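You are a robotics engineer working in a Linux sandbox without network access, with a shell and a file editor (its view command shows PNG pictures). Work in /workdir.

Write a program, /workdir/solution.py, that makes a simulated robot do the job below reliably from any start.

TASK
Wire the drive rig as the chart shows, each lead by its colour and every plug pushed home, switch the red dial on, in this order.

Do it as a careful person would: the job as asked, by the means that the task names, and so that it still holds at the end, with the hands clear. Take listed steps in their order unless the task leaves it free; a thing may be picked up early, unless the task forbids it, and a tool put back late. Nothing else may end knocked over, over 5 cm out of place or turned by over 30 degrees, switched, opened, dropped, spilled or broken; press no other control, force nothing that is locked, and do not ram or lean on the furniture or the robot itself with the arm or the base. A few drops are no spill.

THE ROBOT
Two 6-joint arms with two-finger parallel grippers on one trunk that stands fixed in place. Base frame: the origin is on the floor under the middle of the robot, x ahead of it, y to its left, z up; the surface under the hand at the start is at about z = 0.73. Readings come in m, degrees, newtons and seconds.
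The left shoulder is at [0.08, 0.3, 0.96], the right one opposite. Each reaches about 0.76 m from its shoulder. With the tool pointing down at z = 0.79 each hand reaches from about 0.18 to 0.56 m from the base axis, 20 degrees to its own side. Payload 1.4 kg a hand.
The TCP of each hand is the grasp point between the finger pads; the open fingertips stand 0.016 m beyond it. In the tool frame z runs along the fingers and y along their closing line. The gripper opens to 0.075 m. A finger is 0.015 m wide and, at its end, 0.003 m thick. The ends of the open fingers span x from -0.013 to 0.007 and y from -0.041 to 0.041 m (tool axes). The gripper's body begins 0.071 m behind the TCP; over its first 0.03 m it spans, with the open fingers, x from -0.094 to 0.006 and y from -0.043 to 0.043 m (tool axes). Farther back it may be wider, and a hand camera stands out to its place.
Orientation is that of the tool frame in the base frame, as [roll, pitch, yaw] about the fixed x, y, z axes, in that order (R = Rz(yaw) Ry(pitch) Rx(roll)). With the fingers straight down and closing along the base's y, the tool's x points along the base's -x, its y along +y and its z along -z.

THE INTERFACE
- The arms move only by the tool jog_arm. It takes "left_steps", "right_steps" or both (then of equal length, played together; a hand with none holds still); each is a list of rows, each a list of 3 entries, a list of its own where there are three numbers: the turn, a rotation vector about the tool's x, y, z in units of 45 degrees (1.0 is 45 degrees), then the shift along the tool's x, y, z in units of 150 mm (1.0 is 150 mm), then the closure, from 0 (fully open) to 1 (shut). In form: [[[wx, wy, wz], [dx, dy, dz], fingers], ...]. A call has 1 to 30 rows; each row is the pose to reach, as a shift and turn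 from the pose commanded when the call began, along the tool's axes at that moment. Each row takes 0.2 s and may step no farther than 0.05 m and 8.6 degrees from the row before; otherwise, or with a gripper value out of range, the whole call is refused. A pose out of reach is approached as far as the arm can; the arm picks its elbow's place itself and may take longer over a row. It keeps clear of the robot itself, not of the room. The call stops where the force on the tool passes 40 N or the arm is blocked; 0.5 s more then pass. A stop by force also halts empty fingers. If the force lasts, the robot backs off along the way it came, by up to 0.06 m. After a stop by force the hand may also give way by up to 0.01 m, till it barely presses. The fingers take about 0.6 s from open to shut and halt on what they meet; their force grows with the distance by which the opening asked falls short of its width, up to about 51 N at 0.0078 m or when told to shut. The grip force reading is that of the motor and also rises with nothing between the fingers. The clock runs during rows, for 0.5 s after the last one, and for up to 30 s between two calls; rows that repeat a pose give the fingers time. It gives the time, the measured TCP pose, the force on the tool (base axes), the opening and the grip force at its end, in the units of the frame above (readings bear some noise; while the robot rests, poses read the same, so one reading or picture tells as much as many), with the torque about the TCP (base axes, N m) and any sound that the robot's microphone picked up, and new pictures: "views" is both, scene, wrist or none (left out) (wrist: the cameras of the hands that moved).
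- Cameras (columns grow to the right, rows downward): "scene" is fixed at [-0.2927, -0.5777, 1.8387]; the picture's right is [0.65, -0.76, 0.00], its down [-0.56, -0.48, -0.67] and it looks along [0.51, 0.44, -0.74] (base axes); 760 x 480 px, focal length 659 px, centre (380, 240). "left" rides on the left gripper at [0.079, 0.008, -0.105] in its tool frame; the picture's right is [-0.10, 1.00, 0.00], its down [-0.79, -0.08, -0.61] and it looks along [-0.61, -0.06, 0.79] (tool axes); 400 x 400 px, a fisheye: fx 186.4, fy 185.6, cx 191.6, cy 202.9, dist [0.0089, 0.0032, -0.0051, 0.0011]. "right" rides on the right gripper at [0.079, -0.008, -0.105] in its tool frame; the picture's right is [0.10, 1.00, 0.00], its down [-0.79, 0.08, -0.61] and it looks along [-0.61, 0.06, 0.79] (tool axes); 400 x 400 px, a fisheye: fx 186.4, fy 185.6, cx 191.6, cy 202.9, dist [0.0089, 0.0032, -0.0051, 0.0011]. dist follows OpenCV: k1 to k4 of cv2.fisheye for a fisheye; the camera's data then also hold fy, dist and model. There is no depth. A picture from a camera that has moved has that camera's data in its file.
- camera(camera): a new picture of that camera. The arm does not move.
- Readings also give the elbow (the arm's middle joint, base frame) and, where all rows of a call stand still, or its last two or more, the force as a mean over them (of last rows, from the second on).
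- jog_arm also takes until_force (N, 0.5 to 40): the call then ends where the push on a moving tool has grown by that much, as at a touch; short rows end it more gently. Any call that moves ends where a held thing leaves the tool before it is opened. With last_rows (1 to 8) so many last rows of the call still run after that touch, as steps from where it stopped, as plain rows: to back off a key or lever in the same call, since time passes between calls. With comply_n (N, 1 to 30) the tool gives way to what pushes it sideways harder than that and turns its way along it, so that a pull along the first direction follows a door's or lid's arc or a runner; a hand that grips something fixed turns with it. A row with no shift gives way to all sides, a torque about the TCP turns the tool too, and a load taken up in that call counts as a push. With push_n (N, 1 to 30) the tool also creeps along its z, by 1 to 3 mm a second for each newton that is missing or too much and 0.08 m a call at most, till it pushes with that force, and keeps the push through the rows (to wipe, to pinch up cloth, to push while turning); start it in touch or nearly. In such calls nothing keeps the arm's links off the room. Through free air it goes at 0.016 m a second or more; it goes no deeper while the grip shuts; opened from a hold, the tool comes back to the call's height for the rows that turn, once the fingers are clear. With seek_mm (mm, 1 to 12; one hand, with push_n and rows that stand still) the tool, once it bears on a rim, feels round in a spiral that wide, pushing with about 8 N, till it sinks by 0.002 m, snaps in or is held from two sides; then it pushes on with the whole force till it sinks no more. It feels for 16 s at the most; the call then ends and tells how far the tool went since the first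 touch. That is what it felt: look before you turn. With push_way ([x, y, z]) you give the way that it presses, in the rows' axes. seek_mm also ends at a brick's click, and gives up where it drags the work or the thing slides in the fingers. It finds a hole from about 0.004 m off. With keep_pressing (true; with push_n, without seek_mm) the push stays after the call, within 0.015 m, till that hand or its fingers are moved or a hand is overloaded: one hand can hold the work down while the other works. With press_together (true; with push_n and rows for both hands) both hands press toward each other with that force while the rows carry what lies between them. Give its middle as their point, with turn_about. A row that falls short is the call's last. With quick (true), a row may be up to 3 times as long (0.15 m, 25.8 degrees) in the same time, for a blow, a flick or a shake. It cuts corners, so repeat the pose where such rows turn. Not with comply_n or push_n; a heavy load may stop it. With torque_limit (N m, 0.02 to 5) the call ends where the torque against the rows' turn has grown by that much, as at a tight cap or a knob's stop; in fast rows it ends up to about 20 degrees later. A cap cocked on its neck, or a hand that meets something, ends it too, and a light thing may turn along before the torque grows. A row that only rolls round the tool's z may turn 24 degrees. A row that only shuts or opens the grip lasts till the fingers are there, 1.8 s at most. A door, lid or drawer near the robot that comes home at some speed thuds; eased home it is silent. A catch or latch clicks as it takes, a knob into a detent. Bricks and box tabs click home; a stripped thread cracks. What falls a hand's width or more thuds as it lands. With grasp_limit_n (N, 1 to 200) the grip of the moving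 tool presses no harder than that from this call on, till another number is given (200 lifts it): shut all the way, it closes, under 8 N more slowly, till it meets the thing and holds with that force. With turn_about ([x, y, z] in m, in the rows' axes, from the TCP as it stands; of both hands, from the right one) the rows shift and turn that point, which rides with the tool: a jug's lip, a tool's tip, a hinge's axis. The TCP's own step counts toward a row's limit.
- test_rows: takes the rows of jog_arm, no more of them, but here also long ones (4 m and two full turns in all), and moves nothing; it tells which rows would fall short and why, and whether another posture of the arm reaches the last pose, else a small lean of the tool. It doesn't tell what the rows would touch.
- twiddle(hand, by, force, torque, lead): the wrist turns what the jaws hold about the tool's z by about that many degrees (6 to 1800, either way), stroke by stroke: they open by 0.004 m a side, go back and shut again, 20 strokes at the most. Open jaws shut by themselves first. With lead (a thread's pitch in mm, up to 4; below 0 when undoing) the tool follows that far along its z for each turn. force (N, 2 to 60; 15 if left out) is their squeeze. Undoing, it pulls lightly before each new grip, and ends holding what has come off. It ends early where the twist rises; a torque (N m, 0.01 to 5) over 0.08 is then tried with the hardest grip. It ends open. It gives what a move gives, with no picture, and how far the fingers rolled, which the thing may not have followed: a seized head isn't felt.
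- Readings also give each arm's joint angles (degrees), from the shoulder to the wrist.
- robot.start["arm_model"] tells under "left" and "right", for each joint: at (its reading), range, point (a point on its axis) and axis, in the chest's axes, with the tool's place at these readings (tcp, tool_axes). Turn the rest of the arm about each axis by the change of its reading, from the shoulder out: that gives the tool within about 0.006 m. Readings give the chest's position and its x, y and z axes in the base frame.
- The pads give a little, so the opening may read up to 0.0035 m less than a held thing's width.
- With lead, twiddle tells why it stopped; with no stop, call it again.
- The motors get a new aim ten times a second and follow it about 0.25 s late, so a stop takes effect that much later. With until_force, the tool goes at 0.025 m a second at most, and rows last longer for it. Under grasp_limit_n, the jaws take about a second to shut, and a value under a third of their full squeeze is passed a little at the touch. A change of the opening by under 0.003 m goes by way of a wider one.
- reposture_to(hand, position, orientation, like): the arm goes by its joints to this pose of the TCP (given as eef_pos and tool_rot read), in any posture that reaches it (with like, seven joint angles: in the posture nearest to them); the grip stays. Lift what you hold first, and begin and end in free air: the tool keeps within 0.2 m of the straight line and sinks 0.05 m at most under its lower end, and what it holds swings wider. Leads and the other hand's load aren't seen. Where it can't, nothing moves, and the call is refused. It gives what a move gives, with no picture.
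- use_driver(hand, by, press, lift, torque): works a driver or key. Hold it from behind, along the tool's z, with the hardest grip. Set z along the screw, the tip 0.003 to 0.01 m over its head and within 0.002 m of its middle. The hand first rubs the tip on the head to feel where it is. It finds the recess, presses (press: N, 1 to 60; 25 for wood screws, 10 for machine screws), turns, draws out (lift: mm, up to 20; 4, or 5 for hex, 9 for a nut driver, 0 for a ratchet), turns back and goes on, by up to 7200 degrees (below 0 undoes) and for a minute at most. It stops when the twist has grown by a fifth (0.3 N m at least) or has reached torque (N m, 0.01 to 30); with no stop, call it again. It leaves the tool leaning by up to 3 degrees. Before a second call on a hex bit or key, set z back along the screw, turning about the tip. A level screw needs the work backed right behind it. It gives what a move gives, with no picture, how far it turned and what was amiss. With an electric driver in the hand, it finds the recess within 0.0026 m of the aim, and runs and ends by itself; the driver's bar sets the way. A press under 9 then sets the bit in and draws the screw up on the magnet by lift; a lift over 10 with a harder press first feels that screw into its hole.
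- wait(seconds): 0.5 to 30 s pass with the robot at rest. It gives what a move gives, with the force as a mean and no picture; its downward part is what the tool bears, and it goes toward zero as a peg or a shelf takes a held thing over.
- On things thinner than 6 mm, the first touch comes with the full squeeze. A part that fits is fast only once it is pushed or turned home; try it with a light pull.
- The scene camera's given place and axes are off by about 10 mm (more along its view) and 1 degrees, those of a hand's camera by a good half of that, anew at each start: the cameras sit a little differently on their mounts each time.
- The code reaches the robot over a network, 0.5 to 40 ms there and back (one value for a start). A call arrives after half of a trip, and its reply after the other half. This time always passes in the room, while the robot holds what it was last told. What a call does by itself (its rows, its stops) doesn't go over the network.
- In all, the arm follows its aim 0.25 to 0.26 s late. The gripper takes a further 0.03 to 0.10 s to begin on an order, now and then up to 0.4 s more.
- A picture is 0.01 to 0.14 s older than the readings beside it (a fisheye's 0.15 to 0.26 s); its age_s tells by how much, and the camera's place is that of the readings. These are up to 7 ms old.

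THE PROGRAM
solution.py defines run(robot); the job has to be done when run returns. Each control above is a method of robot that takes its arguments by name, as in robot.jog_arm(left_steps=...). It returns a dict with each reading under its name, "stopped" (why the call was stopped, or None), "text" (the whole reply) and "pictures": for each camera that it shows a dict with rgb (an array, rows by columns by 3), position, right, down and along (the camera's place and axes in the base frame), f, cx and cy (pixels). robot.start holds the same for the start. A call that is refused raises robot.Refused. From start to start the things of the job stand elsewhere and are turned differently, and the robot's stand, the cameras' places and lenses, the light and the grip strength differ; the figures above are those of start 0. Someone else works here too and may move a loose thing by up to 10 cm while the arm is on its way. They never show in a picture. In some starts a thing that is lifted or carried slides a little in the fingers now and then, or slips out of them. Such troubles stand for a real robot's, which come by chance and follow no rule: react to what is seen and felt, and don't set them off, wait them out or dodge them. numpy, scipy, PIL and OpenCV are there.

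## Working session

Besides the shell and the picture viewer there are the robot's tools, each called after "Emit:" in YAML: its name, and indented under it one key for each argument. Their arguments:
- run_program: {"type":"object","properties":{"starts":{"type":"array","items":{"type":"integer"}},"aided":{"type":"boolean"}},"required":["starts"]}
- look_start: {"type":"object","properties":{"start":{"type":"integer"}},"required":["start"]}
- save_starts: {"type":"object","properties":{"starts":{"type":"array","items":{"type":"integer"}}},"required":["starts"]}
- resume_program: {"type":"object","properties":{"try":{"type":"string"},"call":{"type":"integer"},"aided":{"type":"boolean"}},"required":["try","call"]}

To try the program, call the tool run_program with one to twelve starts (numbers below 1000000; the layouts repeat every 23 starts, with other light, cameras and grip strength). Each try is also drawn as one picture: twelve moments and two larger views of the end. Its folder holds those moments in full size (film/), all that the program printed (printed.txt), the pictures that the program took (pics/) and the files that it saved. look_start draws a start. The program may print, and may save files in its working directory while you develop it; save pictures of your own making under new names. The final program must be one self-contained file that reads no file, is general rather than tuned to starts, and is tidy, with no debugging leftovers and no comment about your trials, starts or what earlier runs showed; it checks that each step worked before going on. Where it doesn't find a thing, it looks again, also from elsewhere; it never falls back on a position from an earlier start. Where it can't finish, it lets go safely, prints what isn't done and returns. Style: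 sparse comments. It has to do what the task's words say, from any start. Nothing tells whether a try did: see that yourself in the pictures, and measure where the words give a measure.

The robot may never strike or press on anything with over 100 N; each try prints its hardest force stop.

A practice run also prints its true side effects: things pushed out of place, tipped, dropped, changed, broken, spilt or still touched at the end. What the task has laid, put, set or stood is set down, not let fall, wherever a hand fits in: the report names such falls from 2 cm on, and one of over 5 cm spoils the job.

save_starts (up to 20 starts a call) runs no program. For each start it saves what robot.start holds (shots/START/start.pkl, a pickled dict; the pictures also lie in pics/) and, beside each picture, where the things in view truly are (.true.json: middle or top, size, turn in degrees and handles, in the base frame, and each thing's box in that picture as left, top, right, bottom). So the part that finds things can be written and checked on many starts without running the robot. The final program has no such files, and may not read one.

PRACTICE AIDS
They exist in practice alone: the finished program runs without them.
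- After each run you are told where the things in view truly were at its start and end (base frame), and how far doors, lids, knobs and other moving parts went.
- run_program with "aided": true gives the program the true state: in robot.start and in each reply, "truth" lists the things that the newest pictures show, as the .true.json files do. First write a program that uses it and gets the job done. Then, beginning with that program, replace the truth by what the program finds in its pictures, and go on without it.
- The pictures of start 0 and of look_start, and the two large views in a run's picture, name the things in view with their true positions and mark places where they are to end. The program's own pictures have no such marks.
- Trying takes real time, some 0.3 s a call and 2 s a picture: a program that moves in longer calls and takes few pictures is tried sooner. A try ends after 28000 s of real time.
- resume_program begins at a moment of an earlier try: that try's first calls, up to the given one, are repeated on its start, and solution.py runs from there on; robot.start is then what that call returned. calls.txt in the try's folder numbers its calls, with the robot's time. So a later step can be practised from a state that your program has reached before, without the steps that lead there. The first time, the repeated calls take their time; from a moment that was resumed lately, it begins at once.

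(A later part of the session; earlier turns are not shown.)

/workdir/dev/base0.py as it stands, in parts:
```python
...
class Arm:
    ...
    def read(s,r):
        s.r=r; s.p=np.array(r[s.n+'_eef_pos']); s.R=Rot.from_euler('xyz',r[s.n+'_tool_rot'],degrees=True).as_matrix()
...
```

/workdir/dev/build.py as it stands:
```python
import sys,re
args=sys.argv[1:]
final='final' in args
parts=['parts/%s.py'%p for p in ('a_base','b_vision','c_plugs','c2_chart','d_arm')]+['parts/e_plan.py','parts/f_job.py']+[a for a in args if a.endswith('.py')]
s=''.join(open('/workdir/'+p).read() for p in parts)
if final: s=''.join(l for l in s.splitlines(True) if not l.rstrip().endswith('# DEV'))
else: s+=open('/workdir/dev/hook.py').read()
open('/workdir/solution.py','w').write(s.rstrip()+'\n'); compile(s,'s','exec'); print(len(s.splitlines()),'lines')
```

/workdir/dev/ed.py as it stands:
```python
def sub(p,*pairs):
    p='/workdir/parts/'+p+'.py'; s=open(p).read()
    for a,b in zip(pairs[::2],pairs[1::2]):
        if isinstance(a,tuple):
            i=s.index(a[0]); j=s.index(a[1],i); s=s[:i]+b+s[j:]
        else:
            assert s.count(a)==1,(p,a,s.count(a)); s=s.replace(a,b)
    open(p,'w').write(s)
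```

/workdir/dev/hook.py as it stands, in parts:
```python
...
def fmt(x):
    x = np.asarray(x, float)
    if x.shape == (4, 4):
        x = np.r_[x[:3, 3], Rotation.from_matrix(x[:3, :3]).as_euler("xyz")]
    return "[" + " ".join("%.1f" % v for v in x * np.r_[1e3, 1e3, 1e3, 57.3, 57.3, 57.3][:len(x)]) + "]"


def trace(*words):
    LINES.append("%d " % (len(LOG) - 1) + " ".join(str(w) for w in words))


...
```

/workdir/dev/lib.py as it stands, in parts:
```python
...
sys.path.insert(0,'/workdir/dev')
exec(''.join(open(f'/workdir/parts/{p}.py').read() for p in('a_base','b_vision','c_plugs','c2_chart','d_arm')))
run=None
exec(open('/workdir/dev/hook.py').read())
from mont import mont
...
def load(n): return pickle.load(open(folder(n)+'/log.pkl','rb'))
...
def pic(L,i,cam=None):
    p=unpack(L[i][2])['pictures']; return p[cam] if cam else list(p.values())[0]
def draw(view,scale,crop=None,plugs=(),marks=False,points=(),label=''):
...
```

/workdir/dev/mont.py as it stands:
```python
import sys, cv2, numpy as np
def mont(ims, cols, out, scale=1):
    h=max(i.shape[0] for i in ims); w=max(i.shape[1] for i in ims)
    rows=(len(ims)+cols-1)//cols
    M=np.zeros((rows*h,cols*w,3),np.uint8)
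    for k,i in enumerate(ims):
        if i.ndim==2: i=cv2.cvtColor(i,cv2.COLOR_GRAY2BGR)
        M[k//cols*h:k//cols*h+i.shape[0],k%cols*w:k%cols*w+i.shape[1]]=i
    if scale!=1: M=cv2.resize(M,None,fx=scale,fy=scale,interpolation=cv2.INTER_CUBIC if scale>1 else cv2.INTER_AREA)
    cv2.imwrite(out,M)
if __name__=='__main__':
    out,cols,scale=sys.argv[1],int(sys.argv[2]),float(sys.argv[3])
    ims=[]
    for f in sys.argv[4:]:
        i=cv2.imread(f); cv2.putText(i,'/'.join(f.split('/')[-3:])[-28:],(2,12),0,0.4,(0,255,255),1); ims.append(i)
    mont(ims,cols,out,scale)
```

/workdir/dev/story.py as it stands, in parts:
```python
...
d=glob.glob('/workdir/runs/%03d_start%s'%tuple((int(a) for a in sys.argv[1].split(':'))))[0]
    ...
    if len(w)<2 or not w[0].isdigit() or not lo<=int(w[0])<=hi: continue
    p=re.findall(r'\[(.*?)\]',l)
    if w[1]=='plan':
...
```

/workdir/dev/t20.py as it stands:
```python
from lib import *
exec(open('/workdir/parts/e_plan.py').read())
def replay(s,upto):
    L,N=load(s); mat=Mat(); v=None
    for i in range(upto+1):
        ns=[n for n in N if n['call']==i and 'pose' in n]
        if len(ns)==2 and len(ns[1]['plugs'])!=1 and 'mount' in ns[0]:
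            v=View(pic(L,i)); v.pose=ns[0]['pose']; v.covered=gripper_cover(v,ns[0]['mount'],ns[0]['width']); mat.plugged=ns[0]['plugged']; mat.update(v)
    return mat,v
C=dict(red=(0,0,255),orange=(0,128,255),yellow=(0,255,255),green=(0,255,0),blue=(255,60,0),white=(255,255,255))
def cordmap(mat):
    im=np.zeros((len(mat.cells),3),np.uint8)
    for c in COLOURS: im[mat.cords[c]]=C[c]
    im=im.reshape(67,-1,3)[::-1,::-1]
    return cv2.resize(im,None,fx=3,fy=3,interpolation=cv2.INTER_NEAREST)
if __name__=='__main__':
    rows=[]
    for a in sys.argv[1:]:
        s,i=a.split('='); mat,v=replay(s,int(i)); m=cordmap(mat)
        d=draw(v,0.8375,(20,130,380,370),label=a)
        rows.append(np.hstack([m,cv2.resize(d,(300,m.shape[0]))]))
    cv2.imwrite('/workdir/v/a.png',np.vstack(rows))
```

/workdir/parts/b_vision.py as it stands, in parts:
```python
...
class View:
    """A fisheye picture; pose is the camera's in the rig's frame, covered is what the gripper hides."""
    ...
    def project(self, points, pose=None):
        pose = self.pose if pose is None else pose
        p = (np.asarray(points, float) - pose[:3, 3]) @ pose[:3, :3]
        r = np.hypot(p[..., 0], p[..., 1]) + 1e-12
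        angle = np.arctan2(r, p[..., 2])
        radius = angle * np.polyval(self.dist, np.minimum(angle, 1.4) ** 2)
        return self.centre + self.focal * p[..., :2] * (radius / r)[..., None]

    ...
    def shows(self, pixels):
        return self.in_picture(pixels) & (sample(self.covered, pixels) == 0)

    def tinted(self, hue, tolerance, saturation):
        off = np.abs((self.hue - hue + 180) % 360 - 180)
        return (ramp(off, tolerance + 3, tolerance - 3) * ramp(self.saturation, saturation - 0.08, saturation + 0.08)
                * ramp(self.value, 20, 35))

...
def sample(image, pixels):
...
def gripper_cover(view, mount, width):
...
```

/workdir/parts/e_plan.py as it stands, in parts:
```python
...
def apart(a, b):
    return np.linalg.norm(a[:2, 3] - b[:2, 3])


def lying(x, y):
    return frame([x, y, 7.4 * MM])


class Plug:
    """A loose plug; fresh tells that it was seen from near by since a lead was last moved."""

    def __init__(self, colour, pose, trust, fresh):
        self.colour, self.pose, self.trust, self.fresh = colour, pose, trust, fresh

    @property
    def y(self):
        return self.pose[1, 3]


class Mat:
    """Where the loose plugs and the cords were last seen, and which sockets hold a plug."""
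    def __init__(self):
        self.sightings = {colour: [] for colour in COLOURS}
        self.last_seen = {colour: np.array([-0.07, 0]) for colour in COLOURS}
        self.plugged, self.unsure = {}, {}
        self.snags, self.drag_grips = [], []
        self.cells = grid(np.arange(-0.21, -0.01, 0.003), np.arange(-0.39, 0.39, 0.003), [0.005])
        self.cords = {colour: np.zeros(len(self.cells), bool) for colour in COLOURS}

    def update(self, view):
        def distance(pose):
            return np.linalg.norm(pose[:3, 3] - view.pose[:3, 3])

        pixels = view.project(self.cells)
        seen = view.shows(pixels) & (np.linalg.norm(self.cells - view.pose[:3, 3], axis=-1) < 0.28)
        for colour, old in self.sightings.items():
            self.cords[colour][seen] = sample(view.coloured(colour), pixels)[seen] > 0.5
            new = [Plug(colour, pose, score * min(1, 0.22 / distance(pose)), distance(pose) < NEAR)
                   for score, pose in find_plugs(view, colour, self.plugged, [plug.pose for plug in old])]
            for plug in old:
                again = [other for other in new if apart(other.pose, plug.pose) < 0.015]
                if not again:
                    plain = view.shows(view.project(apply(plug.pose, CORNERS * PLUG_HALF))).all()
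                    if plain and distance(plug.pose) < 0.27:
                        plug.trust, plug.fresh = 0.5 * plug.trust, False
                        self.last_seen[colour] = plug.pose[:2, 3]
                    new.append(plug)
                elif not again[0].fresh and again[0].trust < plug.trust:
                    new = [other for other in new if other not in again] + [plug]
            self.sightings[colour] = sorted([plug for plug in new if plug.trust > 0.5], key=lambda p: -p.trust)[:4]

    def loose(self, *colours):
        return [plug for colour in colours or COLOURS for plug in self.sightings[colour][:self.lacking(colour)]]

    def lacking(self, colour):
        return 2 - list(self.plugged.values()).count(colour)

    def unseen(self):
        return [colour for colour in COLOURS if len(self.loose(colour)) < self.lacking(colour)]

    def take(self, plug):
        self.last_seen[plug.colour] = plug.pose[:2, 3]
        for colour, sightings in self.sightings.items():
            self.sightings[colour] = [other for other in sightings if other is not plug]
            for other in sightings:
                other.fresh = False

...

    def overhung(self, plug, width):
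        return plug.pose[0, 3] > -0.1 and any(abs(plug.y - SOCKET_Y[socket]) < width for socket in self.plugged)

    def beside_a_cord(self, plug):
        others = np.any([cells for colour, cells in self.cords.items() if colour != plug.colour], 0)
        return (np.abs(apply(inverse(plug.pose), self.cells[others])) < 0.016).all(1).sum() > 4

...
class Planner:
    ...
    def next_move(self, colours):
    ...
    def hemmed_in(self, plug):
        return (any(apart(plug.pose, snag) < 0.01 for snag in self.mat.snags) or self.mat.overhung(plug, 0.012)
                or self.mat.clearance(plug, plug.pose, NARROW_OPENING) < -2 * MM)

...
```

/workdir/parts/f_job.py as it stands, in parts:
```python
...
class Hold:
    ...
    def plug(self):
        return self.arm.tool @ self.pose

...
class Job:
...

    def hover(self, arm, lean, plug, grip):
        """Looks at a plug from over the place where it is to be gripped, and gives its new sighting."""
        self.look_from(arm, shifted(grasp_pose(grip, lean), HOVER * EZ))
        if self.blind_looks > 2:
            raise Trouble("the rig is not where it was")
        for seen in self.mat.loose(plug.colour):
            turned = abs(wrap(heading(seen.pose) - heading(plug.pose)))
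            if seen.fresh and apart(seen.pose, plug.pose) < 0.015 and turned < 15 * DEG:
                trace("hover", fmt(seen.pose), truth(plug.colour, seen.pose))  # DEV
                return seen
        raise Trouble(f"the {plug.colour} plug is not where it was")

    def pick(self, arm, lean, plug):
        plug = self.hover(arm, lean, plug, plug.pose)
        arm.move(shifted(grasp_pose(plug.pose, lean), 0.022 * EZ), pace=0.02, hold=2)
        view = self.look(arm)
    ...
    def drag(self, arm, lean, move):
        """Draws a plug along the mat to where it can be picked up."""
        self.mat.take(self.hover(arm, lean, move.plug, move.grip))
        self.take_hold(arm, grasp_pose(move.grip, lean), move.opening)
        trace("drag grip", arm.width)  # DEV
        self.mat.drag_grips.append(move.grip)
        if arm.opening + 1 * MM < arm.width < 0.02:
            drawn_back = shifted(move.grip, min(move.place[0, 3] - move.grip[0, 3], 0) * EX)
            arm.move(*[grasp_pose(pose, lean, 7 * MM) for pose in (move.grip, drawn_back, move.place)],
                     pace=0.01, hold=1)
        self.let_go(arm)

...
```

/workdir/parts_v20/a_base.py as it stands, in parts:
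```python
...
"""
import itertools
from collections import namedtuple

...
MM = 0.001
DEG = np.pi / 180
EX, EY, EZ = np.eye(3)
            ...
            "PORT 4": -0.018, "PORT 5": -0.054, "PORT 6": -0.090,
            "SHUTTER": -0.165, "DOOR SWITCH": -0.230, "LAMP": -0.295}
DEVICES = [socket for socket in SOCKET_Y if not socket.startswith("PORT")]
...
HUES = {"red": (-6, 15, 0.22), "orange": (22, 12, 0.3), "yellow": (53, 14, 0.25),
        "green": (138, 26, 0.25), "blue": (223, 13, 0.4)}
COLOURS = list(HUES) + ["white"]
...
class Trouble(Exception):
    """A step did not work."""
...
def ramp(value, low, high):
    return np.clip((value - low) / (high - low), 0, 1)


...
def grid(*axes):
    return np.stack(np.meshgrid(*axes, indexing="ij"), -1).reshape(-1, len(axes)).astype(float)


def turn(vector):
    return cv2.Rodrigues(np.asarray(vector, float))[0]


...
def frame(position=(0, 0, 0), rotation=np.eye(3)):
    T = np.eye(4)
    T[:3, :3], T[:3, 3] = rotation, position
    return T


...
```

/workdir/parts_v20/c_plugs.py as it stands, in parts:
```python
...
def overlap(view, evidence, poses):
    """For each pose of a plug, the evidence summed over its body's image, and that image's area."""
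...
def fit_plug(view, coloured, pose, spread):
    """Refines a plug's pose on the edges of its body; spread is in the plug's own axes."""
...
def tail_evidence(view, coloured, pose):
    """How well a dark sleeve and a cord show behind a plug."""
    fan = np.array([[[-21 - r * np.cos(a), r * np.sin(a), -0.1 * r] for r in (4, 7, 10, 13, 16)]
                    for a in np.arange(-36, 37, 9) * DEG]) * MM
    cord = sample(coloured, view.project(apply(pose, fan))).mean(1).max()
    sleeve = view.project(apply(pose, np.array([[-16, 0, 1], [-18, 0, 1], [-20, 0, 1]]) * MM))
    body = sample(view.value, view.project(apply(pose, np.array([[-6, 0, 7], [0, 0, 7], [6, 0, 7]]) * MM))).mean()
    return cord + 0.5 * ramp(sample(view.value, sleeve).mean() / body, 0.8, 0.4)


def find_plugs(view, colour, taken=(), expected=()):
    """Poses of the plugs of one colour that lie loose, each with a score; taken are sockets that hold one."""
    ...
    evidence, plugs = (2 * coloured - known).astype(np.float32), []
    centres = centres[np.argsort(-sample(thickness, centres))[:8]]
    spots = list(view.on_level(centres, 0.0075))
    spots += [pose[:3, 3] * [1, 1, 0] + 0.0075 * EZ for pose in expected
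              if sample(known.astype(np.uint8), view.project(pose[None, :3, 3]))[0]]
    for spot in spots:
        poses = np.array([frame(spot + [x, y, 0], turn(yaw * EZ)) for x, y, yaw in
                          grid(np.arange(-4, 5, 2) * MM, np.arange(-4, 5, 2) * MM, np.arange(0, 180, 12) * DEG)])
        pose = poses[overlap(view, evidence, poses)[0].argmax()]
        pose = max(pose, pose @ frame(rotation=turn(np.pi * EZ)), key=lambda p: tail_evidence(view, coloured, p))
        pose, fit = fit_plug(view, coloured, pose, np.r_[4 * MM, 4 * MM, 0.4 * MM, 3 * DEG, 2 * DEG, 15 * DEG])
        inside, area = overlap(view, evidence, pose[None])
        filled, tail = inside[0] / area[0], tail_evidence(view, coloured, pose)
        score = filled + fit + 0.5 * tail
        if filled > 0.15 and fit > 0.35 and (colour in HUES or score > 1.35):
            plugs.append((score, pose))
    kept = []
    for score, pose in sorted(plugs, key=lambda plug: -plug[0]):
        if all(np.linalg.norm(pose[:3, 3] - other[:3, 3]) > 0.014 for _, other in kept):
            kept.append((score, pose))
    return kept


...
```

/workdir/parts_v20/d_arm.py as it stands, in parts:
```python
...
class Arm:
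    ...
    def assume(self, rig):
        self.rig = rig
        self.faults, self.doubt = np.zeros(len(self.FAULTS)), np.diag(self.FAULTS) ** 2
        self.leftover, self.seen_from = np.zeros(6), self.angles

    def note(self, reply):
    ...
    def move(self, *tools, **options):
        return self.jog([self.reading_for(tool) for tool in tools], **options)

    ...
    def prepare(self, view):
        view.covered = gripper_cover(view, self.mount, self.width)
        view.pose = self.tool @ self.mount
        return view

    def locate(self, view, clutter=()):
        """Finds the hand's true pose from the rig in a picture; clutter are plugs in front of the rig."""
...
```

View /workdir/v/a.png

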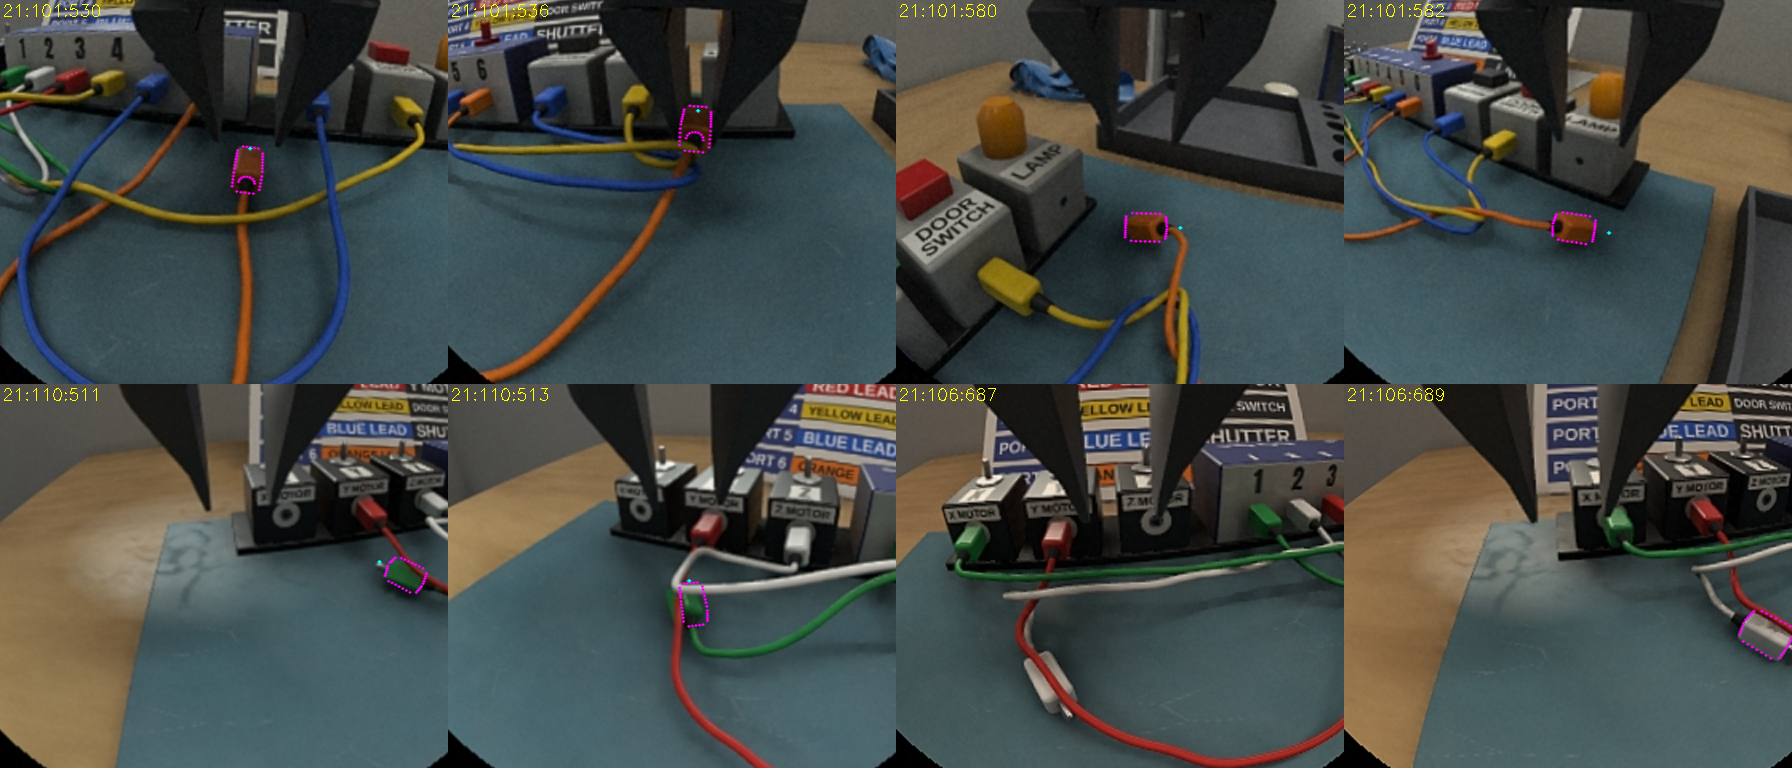

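```bash
cd /workdir/dev; python - <<'E'
from ed import sub
sub('b_vision',
'''    def coloured(self, colour):
        """How surely each pixel has a lead's colour, from 0 to 1."""
        if colour in HUES:
            return self.tinted(*HUES[colour])
        red = self.smooth[..., 0]
        ground = cv2.morphologyEx(cv2.medianBlur(red, 5), cv2.MORPH_OPEN, np.ones((35, 35), np.uint8))
        return ramp(self.saturation, 0.27, 0.17) * ramp(red / (ground + 10), 1.1, 1.4) * ramp(red, 40, 60)
''','''    def white(self, size, contrast):
        """White things narrower than size."""
        red = self.smooth[..., 0]
        ground = cv2.morphologyEx(cv2.medianBlur(red, 5), cv2.MORPH_OPEN, np.ones((size, size), np.uint8))
        return ramp(self.saturation, 0.27, 0.17) * ramp(red / (ground + 10) - contrast, -0.15, 0.15) * ramp(red, 40, 60)

    def coloured(self, colour):
        """How surely each pixel has a lead's colour, from 0 to 1."""
        return self.tinted(*HUES[colour]) if colour in HUES else self.white(35, 1.25)

    def cords(self):
        """The same for every colour, without the glare on the mat and on coloured leads."""
        cords = {colour: self.coloured(colour) for colour in HUES}
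        return dict(cords, white=self.white(15, 1.5) * (cv2.dilate(sum(cords.values()), np.ones((5, 5))) < 0.5))
''')
E
cat > t21.py <<'E'
from t20 import *
from multiprocessing import Pool
def work(d):
    L,N=pickle.load(open(d+'/log.pkl','rb')); mat=Mat(); out=[]
    end=[int(l.split()[0]) for l in open(d+'/trace.txt') if ' plan white' in l][0]
    for n in N:
        if 'mount' in n and n['call']<=end and n['tool'][2,3]>0.06:
            v=View(pic(L,n['call'])); v.pose=n['pose']; v.covered=gripper_cover(v,n['mount'],n['width'])
            px=v.project(mat.cells); seen=v.shows(px)&(np.linalg.norm(mat.cells-v.pose[:3,3],axis=-1)<0.28)
            off=(mat.cells[:,1]>-0.14)|(mat.cells[:,1]<-0.28)
            veto=(cv2.dilate(sum(v.coloured(c) for c in HUES), np.ones((5, 5))) < 0.5)
            r=[]
            for m in (v.coloured('white'),v.white(15,1.25)*veto,v.cords()['white'],v.white(15,1.7)*veto):
                w=(sample(m,px)>0.5)&seen; r+=[(w&off).sum(),(w&~off&(mat.cells[:,0]<-0.09)).sum()]
            out.append(r)
    return d[-12:],np.sum(out,0)
ds=sorted(glob.glob('/workdir/runs/01[78]_*')+glob.glob('/workdir/runs/02[01]_*'))
R=Pool(4).map(work,ds)
A=np.array([r for _,r in R]); print(A.sum(0))
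for k in range(4): print(k,'phantom',sorted(A[:,2*k].tolist())[-12:],'kept',np.sort(A[:,2*k+1]/A[:,1])[[0,1,2,3,10,20]].round(2).tolist())
E
nproc; time python t21.py
```

```text
2
[16726 17662    60 15765    32 13314    19 11155]
0 phantom [476, 485, 521, 540, 551, 629, 661, 696, 715, 718, 763, 797] kept [1.0, 1.0, 1.0, 1.0, 1.0, 1.0]
1 phantom [1, 2, 2, 2, 2, 2, 2, 3, 5, 5, 6, 16] kept [0.81, 0.82, 0.83, 0.83, 0.88, 0.9]
2 phantom [0, 0, 1, 1, 1, 1, 1, 2, 3, 4, 4, 14] kept [0.68, 0.68, 0.69, 0.7, 0.74, 0.76]
3 phantom [0, 0, 0, 0, 1, 1, 1, 1, 1, 3, 3, 8] kept [0.55, 0.56, 0.57, 0.57, 0.61, 0.64]
real	0m12.390s
user	0m20.931s
sys	0m1.346s
```

```bash
cd /workdir/dev; python - <<'E'
from ed import sub
sub('a_base','import itertools\n','import copy\nimport itertools\n')
sub('b_vision',
'def white(self, size, contrast):','def white(self, size):',
'ramp(red / (ground + 10) - contrast, -0.15, 0.15)','ramp(red / (ground + 10), 1.1, 1.4)',
'self.white(35, 1.25)','self.white(35)',
'''self.white(15, 1.5) * (cv2.dilate(sum(cords.values()), np.ones((5, 5))) < 0.5))
''','''self.white(15) * (cv2.dilate(sum(cords.values()), np.ones((5, 5))) < 0.5))

    def without(self, pixels):
        view = copy.copy(self)
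        view.covered = self.covered | pixels
        return view
''')
sub('c_plugs',
'np.arange(-36, 37, 9) * DEG','np.arange(-54, 55, 9) * DEG',
('        pose = poses[overlap(view, evidence, poses)[0].argmax()]','    kept = []'),
'''        poses = poses[np.argsort(-overlap(view, evidence, poses)[0])]
        crosswise = poses[np.abs(poses[:, :3, 0] @ poses[0, :3, 0]) < 0.7]
        for pose in (poses[0], crosswise[0]):
            pose = max(pose, pose @ frame(rotation=turn(np.pi * EZ)), key=lambda p: tail_evidence(view, coloured, p))
            pose, fit = fit_plug(view, coloured, pose, np.r_[4 * MM, 4 * MM, 0.4 * MM, 3 * DEG, 2 * DEG, 15 * DEG])
            inside, area = overlap(view, evidence, pose[None])
            filled = inside[0] / area[0]
            score = filled + fit + 0.5 * tail_evidence(view, coloured, pose)
            if filled > 0.15 and fit > 0.35 and (colour in HUES or score > 1.35):
                plugs.append((score, pose))
''')
sub('e_plan',
'''        self.cells = grid(np.arange(-0.21, -0.01, 0.003), np.arange(-0.39, 0.39, 0.003), [0.005])
        self.cords = {colour: np.zeros(len(self.cells), bool) for colour in COLOURS}
''','''        self.cells = grid(np.arange(-210, -10, 3), np.arange(-390, 390, 3), [5]).reshape(-1, 260, 3) * MM
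        self.cords = {colour: np.zeros(self.cells.shape[:2], bool) for colour in COLOURS}
''',
'''        for colour, old in self.sightings.items():
            self.cords[colour][seen] = sample(view.coloured(colour), pixels)[seen] > 0.5
''','''        cords = view.cords()
        for colour, old in self.sightings.items():
            self.cords[colour] = without_specks(np.where(seen, sample(cords[colour], pixels) > 0.5, self.cords[colour]))
            clear = view.without(sum(cords.values()) - 2 * cords[colour] > 0.5)
''',
'in find_plugs(view, colour,','in find_plugs(clear, colour,',
'''class Plug:''','''def without_specks(cells):
    _, labels, boxes, _ = cv2.connectedComponentsWithStats(cells.astype(np.uint8))
    return cells & (boxes[:, 2:4].max(1) > 7)[labels]


class Plug:''')
E
cat > t22.py <<'E'
from t20 import *
for a in sys.argv[1:]:
    s,idx,c,x,y=a.split('='); L,N=load(s)
    for i in map(int,idx.split(',')):
        n=[n for n in N if n['call']==i and 'mount' in n][0]
        v=View(pic(L,i)); v.pose=n['pose']; v.covered=gripper_cover(v,n['mount'],n['width']); k=v.cords()
        print(s,i,[('%.2f'%sc,fmt(p)) for sc,p in find_plugs(v.without(sum(k.values())-2*k[c]>.5),c,n['plugged'],[lying(float(x)*MM,float(y)*MM)])])
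E
python t22.py 21:101=555,557,578,580,582,584=orange=-41=-316 21:109=508,510,512,546=orange=-44=-314 21:110=511,513,523,539=green=-63=223 21:106=635,645,687,689,691=white=-104=231
cat > rp.py <<'E'
"""Replays logged replies through the current code and shows where its plan first differs."""
import sys,glob,pickle,re
from multiprocessing import Pool
def work(d):
    G={}
    exec(''.join(open(f'/workdir/parts/{p}.py').read() for p in('a_base','b_vision','c_plugs','c2_chart','d_arm','e_plan','f_job'))+open('/workdir/dev/hook.py').read(),G)
    np,cv2=G['np'],G['cv2']; cv2.setNumThreads(1)
    L,N=pickle.load(open(d+'/log.pkl','rb'))
    un=lambda r:dict(r,pictures={k:dict(v,rgb=cv2.imdecode(v['rgb'],1)) for k,v in r['pictures'].items()})
    class R: start=un(L[0][2])
    job=G['Job'](R); mat=job.mat
    T=[l.split(None,2) for l in open(d+'/trace.txt') if len(l.split())>2]
    rig=np.array([re.findall(r'\[(.*?)\]',t[2])[0].split() for t in T if t[1]=='rig'][0],float)
    for a in job.arms: a.assume(G['frame'](rig[:3]/1e3,G['turn']([0,0,rig[5]/57.3])))
    chart=dict(green=('PORT 1','X MOTOR'),white=('PORT 2','Z MOTOR'),red=('PORT 3','Y MOTOR'),yellow=('PORT 4','DOOR SWITCH'),blue=('PORT 5','SHUTTER'),orange=('PORT 6','LAMP'))
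    P=G['Planner'](job.arms,mat,chart); plans={int(t[0]):t[2] for t in T if t[1]=='plan'}; near={int(t[0]) for t in T if t[1]=='near'}
    out=[]; states=[]
    for i in range(1,max(plans)+1):
        if L[i][0]=='jog_arm':
            for a in job.arms: a.note(L[i][2])
        ns=[n for n in N if n['call']==i and 'mount' in n]
        if ns:
            n=ns[0]; a=job.arms[n['hand']=='right']; a.mount=n['mount']; mat.plugged=dict(n['plugged'])
            if not any(int(t[0])==i and t[1] in('hold','near','gripped') for t in T if t[0].isdigit()):
                v=a.prepare(G['View'](un(L[i][2])['pictures'][a.name])); a.locate(v); v.pose=n['pose']; mat.update(v)
        if i in near:
            c=[p for p in mat.loose(last[0])]
            if c:
                p=min(c,key=lambda p:abs(p.y*1e3-last[1])); out.append('n'*int(mat.beside_a_cord(p))); mat.take(p)
        if i in plans:
            w=plans[i]; b=re.findall(r'\[(.*?)\]',w); last=(w.split()[0],float(b[0].split()[1]))
            if 'True' not in w: continue
            try: m=P.next_move([c for c in G['COLOURS'] if mat.lacking(c) and c not in mat.unseen()])
            except Exception as e: out.append('EXC %r'%e); continue
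            to=w.split('-> ')[1]
            same=m.plug.colour==last[0] and abs(m.plug.y*1e3-last[1])<10 and (to.startswith(m.socket) if m.socket else to[0]=='[' and abs(m.place[1,3]*1e3-float(b[1].split()[1]))<12)
            out.append('%s>%s%s%s'%(m.plug.colour[0],(m.socket[0]+m.socket[-1]) if m.socket else '%.0f'%(m.place[1,3]*1e3)+'b'*int(m.place[0,3]<-.07),'U'*len(mat.unseen()),'' if same else '(%d was %s %s)'%(i,last[0][0],to[:14].strip())))
    return d[-12:].replace('start','')+' '+' '.join(o for o in out if o)
if __name__=='__main__':
    ds=[d for a in sys.argv[1:] for d in sorted(glob.glob('/workdir/runs/'+a))]
    for r in Pool(2).imap(work,ds): print(r,flush=True)
E
export OMP_NUM_THREADS=1; time python rp.py '021_start10[0235]' '021_start10[78]'
```

```text
21:101 555 [('1.74', '[-40.5 -326.3 7.5 -0.0 0.9 -56.9]')]
21:101 557 [('1.45', '[-39.0 -334.2 7.6 0.7 0.4 -5.8]')]
21:101 578 [('1.53', '[-40.6 -313.1 7.5 0.3 1.1 -64.2]')]
21:101 580 [('1.58', '[-43.7 -322.5 7.5 -0.1 0.3 -156.1]')]
21:101 582 [('2.06', '[-40.7 -314.0 7.5 0.0 -0.7 -72.1]')]
21:101 584 [('1.58', '[-43.8 -322.7 7.5 -0.0 0.8 -156.3]')]
21:109 508 [('1.45', '[-37.1 -312.0 7.5 0.4 1.3 -65.7]')]
21:109 510 [('2.50', '[-43.4 -311.4 7.6 -1.7 -0.1 -43.0]')]
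21:109 512 [('1.63', '[-47.2 -317.0 7.6 -0.8 -0.5 -54.1]')]
21:109 546 [('1.22', '[-42.1 -323.1 7.5 -0.3 -0.6 -129.5]')]
21:110 511 [('1.37', '[-63.4 221.9 7.5 0.2 -0.6 28.4]'), ('1.24', '[-56.0 65.8 7.5 1.4 0.2 -57.9]')]
21:110 513 []
21:110 523 [('1.30', '[-6.7 116.7 7.5 0.1 -0.1 -42.8]')]
21:110 539 []
21:106 635 []
21:106 645 []
21:106 687 []
21:106 689 [('1.82', '[-102.7 230.2 7.6 0.0 -1.1 -152.0]')]
21:106 691 [('1.58', '[-103.5 230.1 7.6 -0.8 0.7 -149.7]')]
021_100 o>-126 o>P6 g>127 g>P1 w>25 w>-20 y>197 w>ZR w>P2 y>-60 y>P4 y>DH b>P5 b>SR r>200 r>260 r>P3 r>YR o>LP g>XR
021_102 o>-126 o>P6 g>127 g>P1 w>25 w>-20 y>196 w>ZR w>P2 y>-40 y>5 y>DH y>P4 b>P5 b>SR r>200 r>260 r>P3 r>YR g>XR o>LP
021_103 o>-126 o>P6 g>127 g>P1 w>25 w>-20 y>197 w>ZR w>P2 y>-40 y>5 y>DH y>P4 b>P5 b>SR r>200 r>260 r>P3 r>YR o>LP g>XR
021_105 o>-127UUU o>P6UU g>127 g>P1 w>25 w>-20 y>197 w>ZR w>P2 y>-40 y>-60 y>P4 y>DH b>P5 b>SR r>200 r>260 r>P3 r>YR g>XR o>LP
021_107 o>-127U o>P6U g>127 g>P1 w>25 w>-20 y>197 w>ZR w>P2 y>-60 y>P4 y>DH b>P5 b>SR r>200 r>260 r>P3 r>YR g>XR o>LP
021_108 o>-125 o>P6 g>127 g>P1 w>25 w>-20 y>197 w>ZR w>P2 y>-60 y>P4 y>DH b>P5 b>SR r>200 r>260 r>P3 r>YR o>LP g>XR
real	2m7.593s
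user	3m56.720s
sys	0m8.846s
```

```bash
cd /workdir/dev; python - <<'E'
from lib import *
ims=[]
for s,i,c,p in (('21:101',580,'orange',(-.042,-.318)),('21:101',582,'orange',(-.042,-.318)),('21:106',687,'white',(-.104,.231))):
    L,N=load(s); n=[n for n in N if n['call']==i and 'mount' in n][0]; v=View(pic(L,i)); v.pose=n['pose']
    u=400-v.project([*p,.007]); v.pose=None
    ims.append(draw(v,3.5,(u[0]-40,u[1]-35,u[0]+40,u[1]+35),label='%s %d'%(s,i))[:244,:279])
cv2.imwrite('/workdir/v/a.png',np.hstack(ims))
E
cd ..; grep -E '^(578|580|582) +locate' runs/021_start101/trace.txt; cd dev; for d in /workdir/runs/01[78]_*; do n=$(basename $d); python story.py $((10#${n:0:3})):${n:9} | grep -oE 'y\([^)]*\)>[^ ]*' | sed -E 's/y\(//; s/\)>/>/' | tr '\n' ' '; echo; done | sed -E 's/^[^ ]* //; s/-?[0-9]+,-?[0-9]+,(-?[0-9]+)>/>/g' | sort | uniq -c
```

```text
578   locate right [-0.2 -0.7 -0.2 -0.1 -0.0 -0.1] sd [0.8 0.4 0.5 0.1 0.3 0.2] q 0.83
580   locate right [0.1 0.1 -0.3 0.1 -0.5 0.0] sd [0.4 0.4 0.3 0.2 0.2 0.2] q 0.93
582   locate right [1.3 -0.2 0.3 0.1 -0.3 0.1] sd [0.9 0.4 0.7 0.1 0.4 0.2] q 0.86
      1 >-60,-40 >-60,-40 >-60,5 >D >P4 
      1 >-60,-40 >-60,-60 >P4 >D 
      3 >-60,-40 >-60,5 >D >P4 
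     15 >-60,-60 >P4 >D 
```

View /workdir/v/a.png

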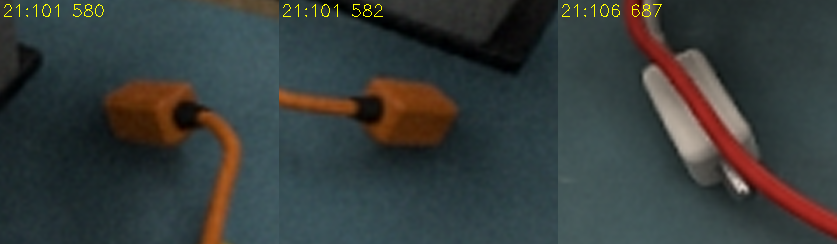

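```bash
cd /workdir/dev; python - <<'E'
from ed import sub
sub('f_job',
'''    def hover(self, arm, lean, plug, grip):
''','''    def hover(self, arm, lean, plug, grip, may_be_hidden=False):
''',
'''                return seen
        raise Trouble(f"the {plug.colour} plug is not where it was")
''','''                return seen
        if may_be_hidden:
            return plug
        self.mat.snags.append(plug.pose)
        raise Trouble(f"the {plug.colour} plug is not where it was")
''',
'self.hover(arm, lean, move.plug, move.grip))','self.hover(arm, lean, move.plug, move.grip, self.mat.snagged(move.plug)))')
sub('e_plan',
'any(apart(plug.pose, snag) < 0.01 for snag in self.mat.snags)','self.mat.snagged(plug)',
'''    def overhung(self''','''    def snagged(self, plug):
        return any(apart(plug.pose, snag) < 0.01 for snag in self.snags)

    def overhung(self''')
s=open('rp.py').read()
s=s.replace("            try: m=P.next_move","            states.append((i,last,P.lead,dict(mat.plugged),{c:v.copy() for c,v in mat.cords.items()},[(p.colour,p.pose,p.trust,p.fresh) for p in mat.loose()]))\n            try: m=P.next_move")
s=s.replace("    return d[-12:]","    pickle.dump((L[0][2],[(a.rig,a.faults) for a in job.arms],states),open(d+'/states.pkl','wb'))\n    return d[-12:]")
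open('rp.py','w').write(s)
E
for s in 21:102 21:103 21:105; do python story.py $s | grep -oE '[0-9]+:y\([^)]*\)>[^ ]*( n)?' | tr '\n' ' '; echo; done
export OMP_NUM_THREADS=1; timeout 570 python rp.py '021_start10[023578]' '018_*' > rp1.txt; sed -E 's/ o>-12[0-9]U* o>P6U* g>1[23][0-9] g>P1 w>25 w>-20 y>(19|20)[0-9] w>ZR w>P2/ A/; s/b>P5 b>SR/B/; s/r>200 r>260 r>P3 r>YR/R/' rp1.txt
```

```text
139:y(-58,168,-2)>-60,196 205:y(-60,194,7)>-60,-40 n 224:y(-60,224,45)>-60,-5 239:y(-63,-39,-21)>D 264:y(-62,-8,24)>P4 
145:y(-59,169,-3)>-60,197 207:y(-59,197,8)>-60,-40 225:y(-63,222,46)>-60,5 240:y(-62,-40,-23)>D 263:y(-57,1,39)>P4 
137:y(-59,169,-1)>-60,197 198:y(-60,197,6)>-60,-40 215:y(-60,-41,-30)>-60,-60 234:y(-63,222,48)>P4 256:y(-63,-60,-14)>D 
021_100 A y>-60 y>P4 y>DH B R o>LP g>XR
021_102 A y>-40 y>5 y>DH y>P4 B R g>XR o>LP
021_103 A y>-40 y>5 y>DH y>P4 B R o>LP g>XR
021_105 A y>-40 y>-60 y>P4 y>DH B R g>XR o>LP
021_107 A y>-60 y>P4 y>DH B R g>XR o>LP
021_108 A y>-60 y>P4 y>DH B R o>LP g>XR
/018_24 A y>-40 y>-40 y>5 y>DH y>P4 B R g>XR(431 was o LAMP  True) g>XR
/018_25 A y>-40 y>5 y>DH y>P4 B R o>LP g>XR
/018_26 A y>-60 y>P4 y>DH B R o>LP g>XR
/018_29 A y>-60 y>P4 y>DH B R o>LP g>XR
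/018_30 A y>-60 y>P4 y>DH B R g>XR(381 was o LAMP  True) g>XR
/018_33 A y>-40 y>5 y>DH y>P4 B R g>XR o>LP
/018_37 A y>-60 y>P4 y>DH B R g>XR o>LP
/018_39 A y>-60 y>P4 y>DH B R g>XR o>LP
```

```bash
cd /workdir/dev; cat > t23.py <<'E'
import sys,glob,pickle,collections
from multiprocessing import Pool
SRC=''.join(open(f'/workdir/parts/{p}.py').read() for p in('a_base','b_vision','c_plugs','c2_chart','d_arm','e_plan','f_job'))+open('/workdir/dev/hook.py').read()
import re
SRC=re.sub(r'\.min\(2\) \+ [\d.]+\n','.min(2) + MC\n',SRC)
def work(f):
    G={}; exec(SRC,G); cv2=G['cv2']
    st,arms,states=pickle.load(open(f,'rb'))
    class R: start=dict(st,pictures={k:dict(v,rgb=cv2.imdecode(v['rgb'],1)) for k,v in st['pictures'].items()})
    job=G['Job'](R); mat=job.mat
    for a,(rig,fl) in zip(job.arms,arms): a.assume(rig); a.faults=fl
    chart=dict(green=('PORT 1','X MOTOR'),white=('PORT 2','Z MOTOR'),red=('PORT 3','Y MOTOR'),yellow=('PORT 4','DOOR SWITCH'),blue=('PORT 5','SHUTTER'),orange=('PORT 6','LAMP'))
    P=G['Planner'](job.arms,mat,chart); out=[]
    for i,last,lead,pl,cords,loose in states:
        r=[]
        for mc in (0.5,1,1.5,2,2.5,3,4):
            G['MC']=mc; P.lead=lead; mat.plugged=pl; mat.cords=cords
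            mat.sightings={c:[G['Plug'](*p) for p in loose if p[0]==c] for c in G['COLOURS']}
            m=P.next_move([c for c in G['COLOURS'] if mat.lacking(c) and c not in mat.unseen()])
            r.append(m.plug.colour[0]+((m.socket[0]+m.socket[-1]) if m.socket else '%d'%(10*round(m.place[1,3]*100+.01))+'b'*int(m.place[0,3]<-.07)))
        if len(set(r))>1: out.append((len(pl),last[0],40*round(last[1]/40),' '.join(r)))
    return out
if __name__=='__main__':
    C=collections.Counter(o for r in Pool(2).map(work,glob.glob('/workdir/runs/*/states.pkl')) for o in r)
    for k in sorted(C): print(C[k],k)
E
OMP_NUM_THREADS=1 timeout 570 python t23.py
```

```text
3 (2, 'white', -240, 'w50 w-20 w-20 w-20 w-20 w-20 w-20')
14 (2, 'white', -160, 'w30 w30 w30 w30 w30 w30 y200')
7 (4, 'yellow', 200, 'y-40 y-40 y-60 y-60 y-60 y-60 y-60')
2 (4, 'yellow', 240, 'y10 yP4 yP4 yP4 yP4 yP4 yP4')
14 (6, 'blue', -320, 'b-170 bP5 bP5 bP5 bP5 bP5 bP5')
14 (8, 'red', 320, 'r200 r200 r200 rP3 rP3 rP3 rP3')
14 (8, 'red', 360, 'r260 r260 r260 r260 r260 r260 rP3')
```

```bash
cd /workdir/dev; sed -i 's/(0.5,1,1.5,2,2.5,3,4)/(1.1,1.2,1.3,1.4,1.5,1.6,1.7,1.8,1.9)/' t23.py; OMP_NUM_THREADS=1 timeout 570 python t23.py
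```

```text
5 (4, 'yellow', 200, 'y-40 y-60 y-60 y-60 y-60 y-60 y-60 y-60 y-60')
2 (8, 'red', 320, 'r200 r200 r200 r200 r200 r200 r200 rP3 rP3')
12 (8, 'red', 320, 'r200 r200 r200 r200 r200 r200 rP3 rP3 rP3')
```

```bash
cd /workdir/dev; python - <<'E'
from ed import sub
sub('e_plan','.min(2) + 1\n','.min(2) + MOVE_COST\n','np.array([0, 0.3, 1.2])\n','np.array([0, 0.3, 1.2])\nMOVE_COST = 1.45\n')
E
sed -i "s/^SRC=re.sub.*//; s/G\['MC'\]/G['MOVE_COST']/" t23.py; cd ..; python dev/build.py final; awk 'length>120{print FILENAME": "FNR": "length}' solution.py; python dev/build.py; cp -r parts parts_v22
```

```text
1625 lines
1735 lines
```

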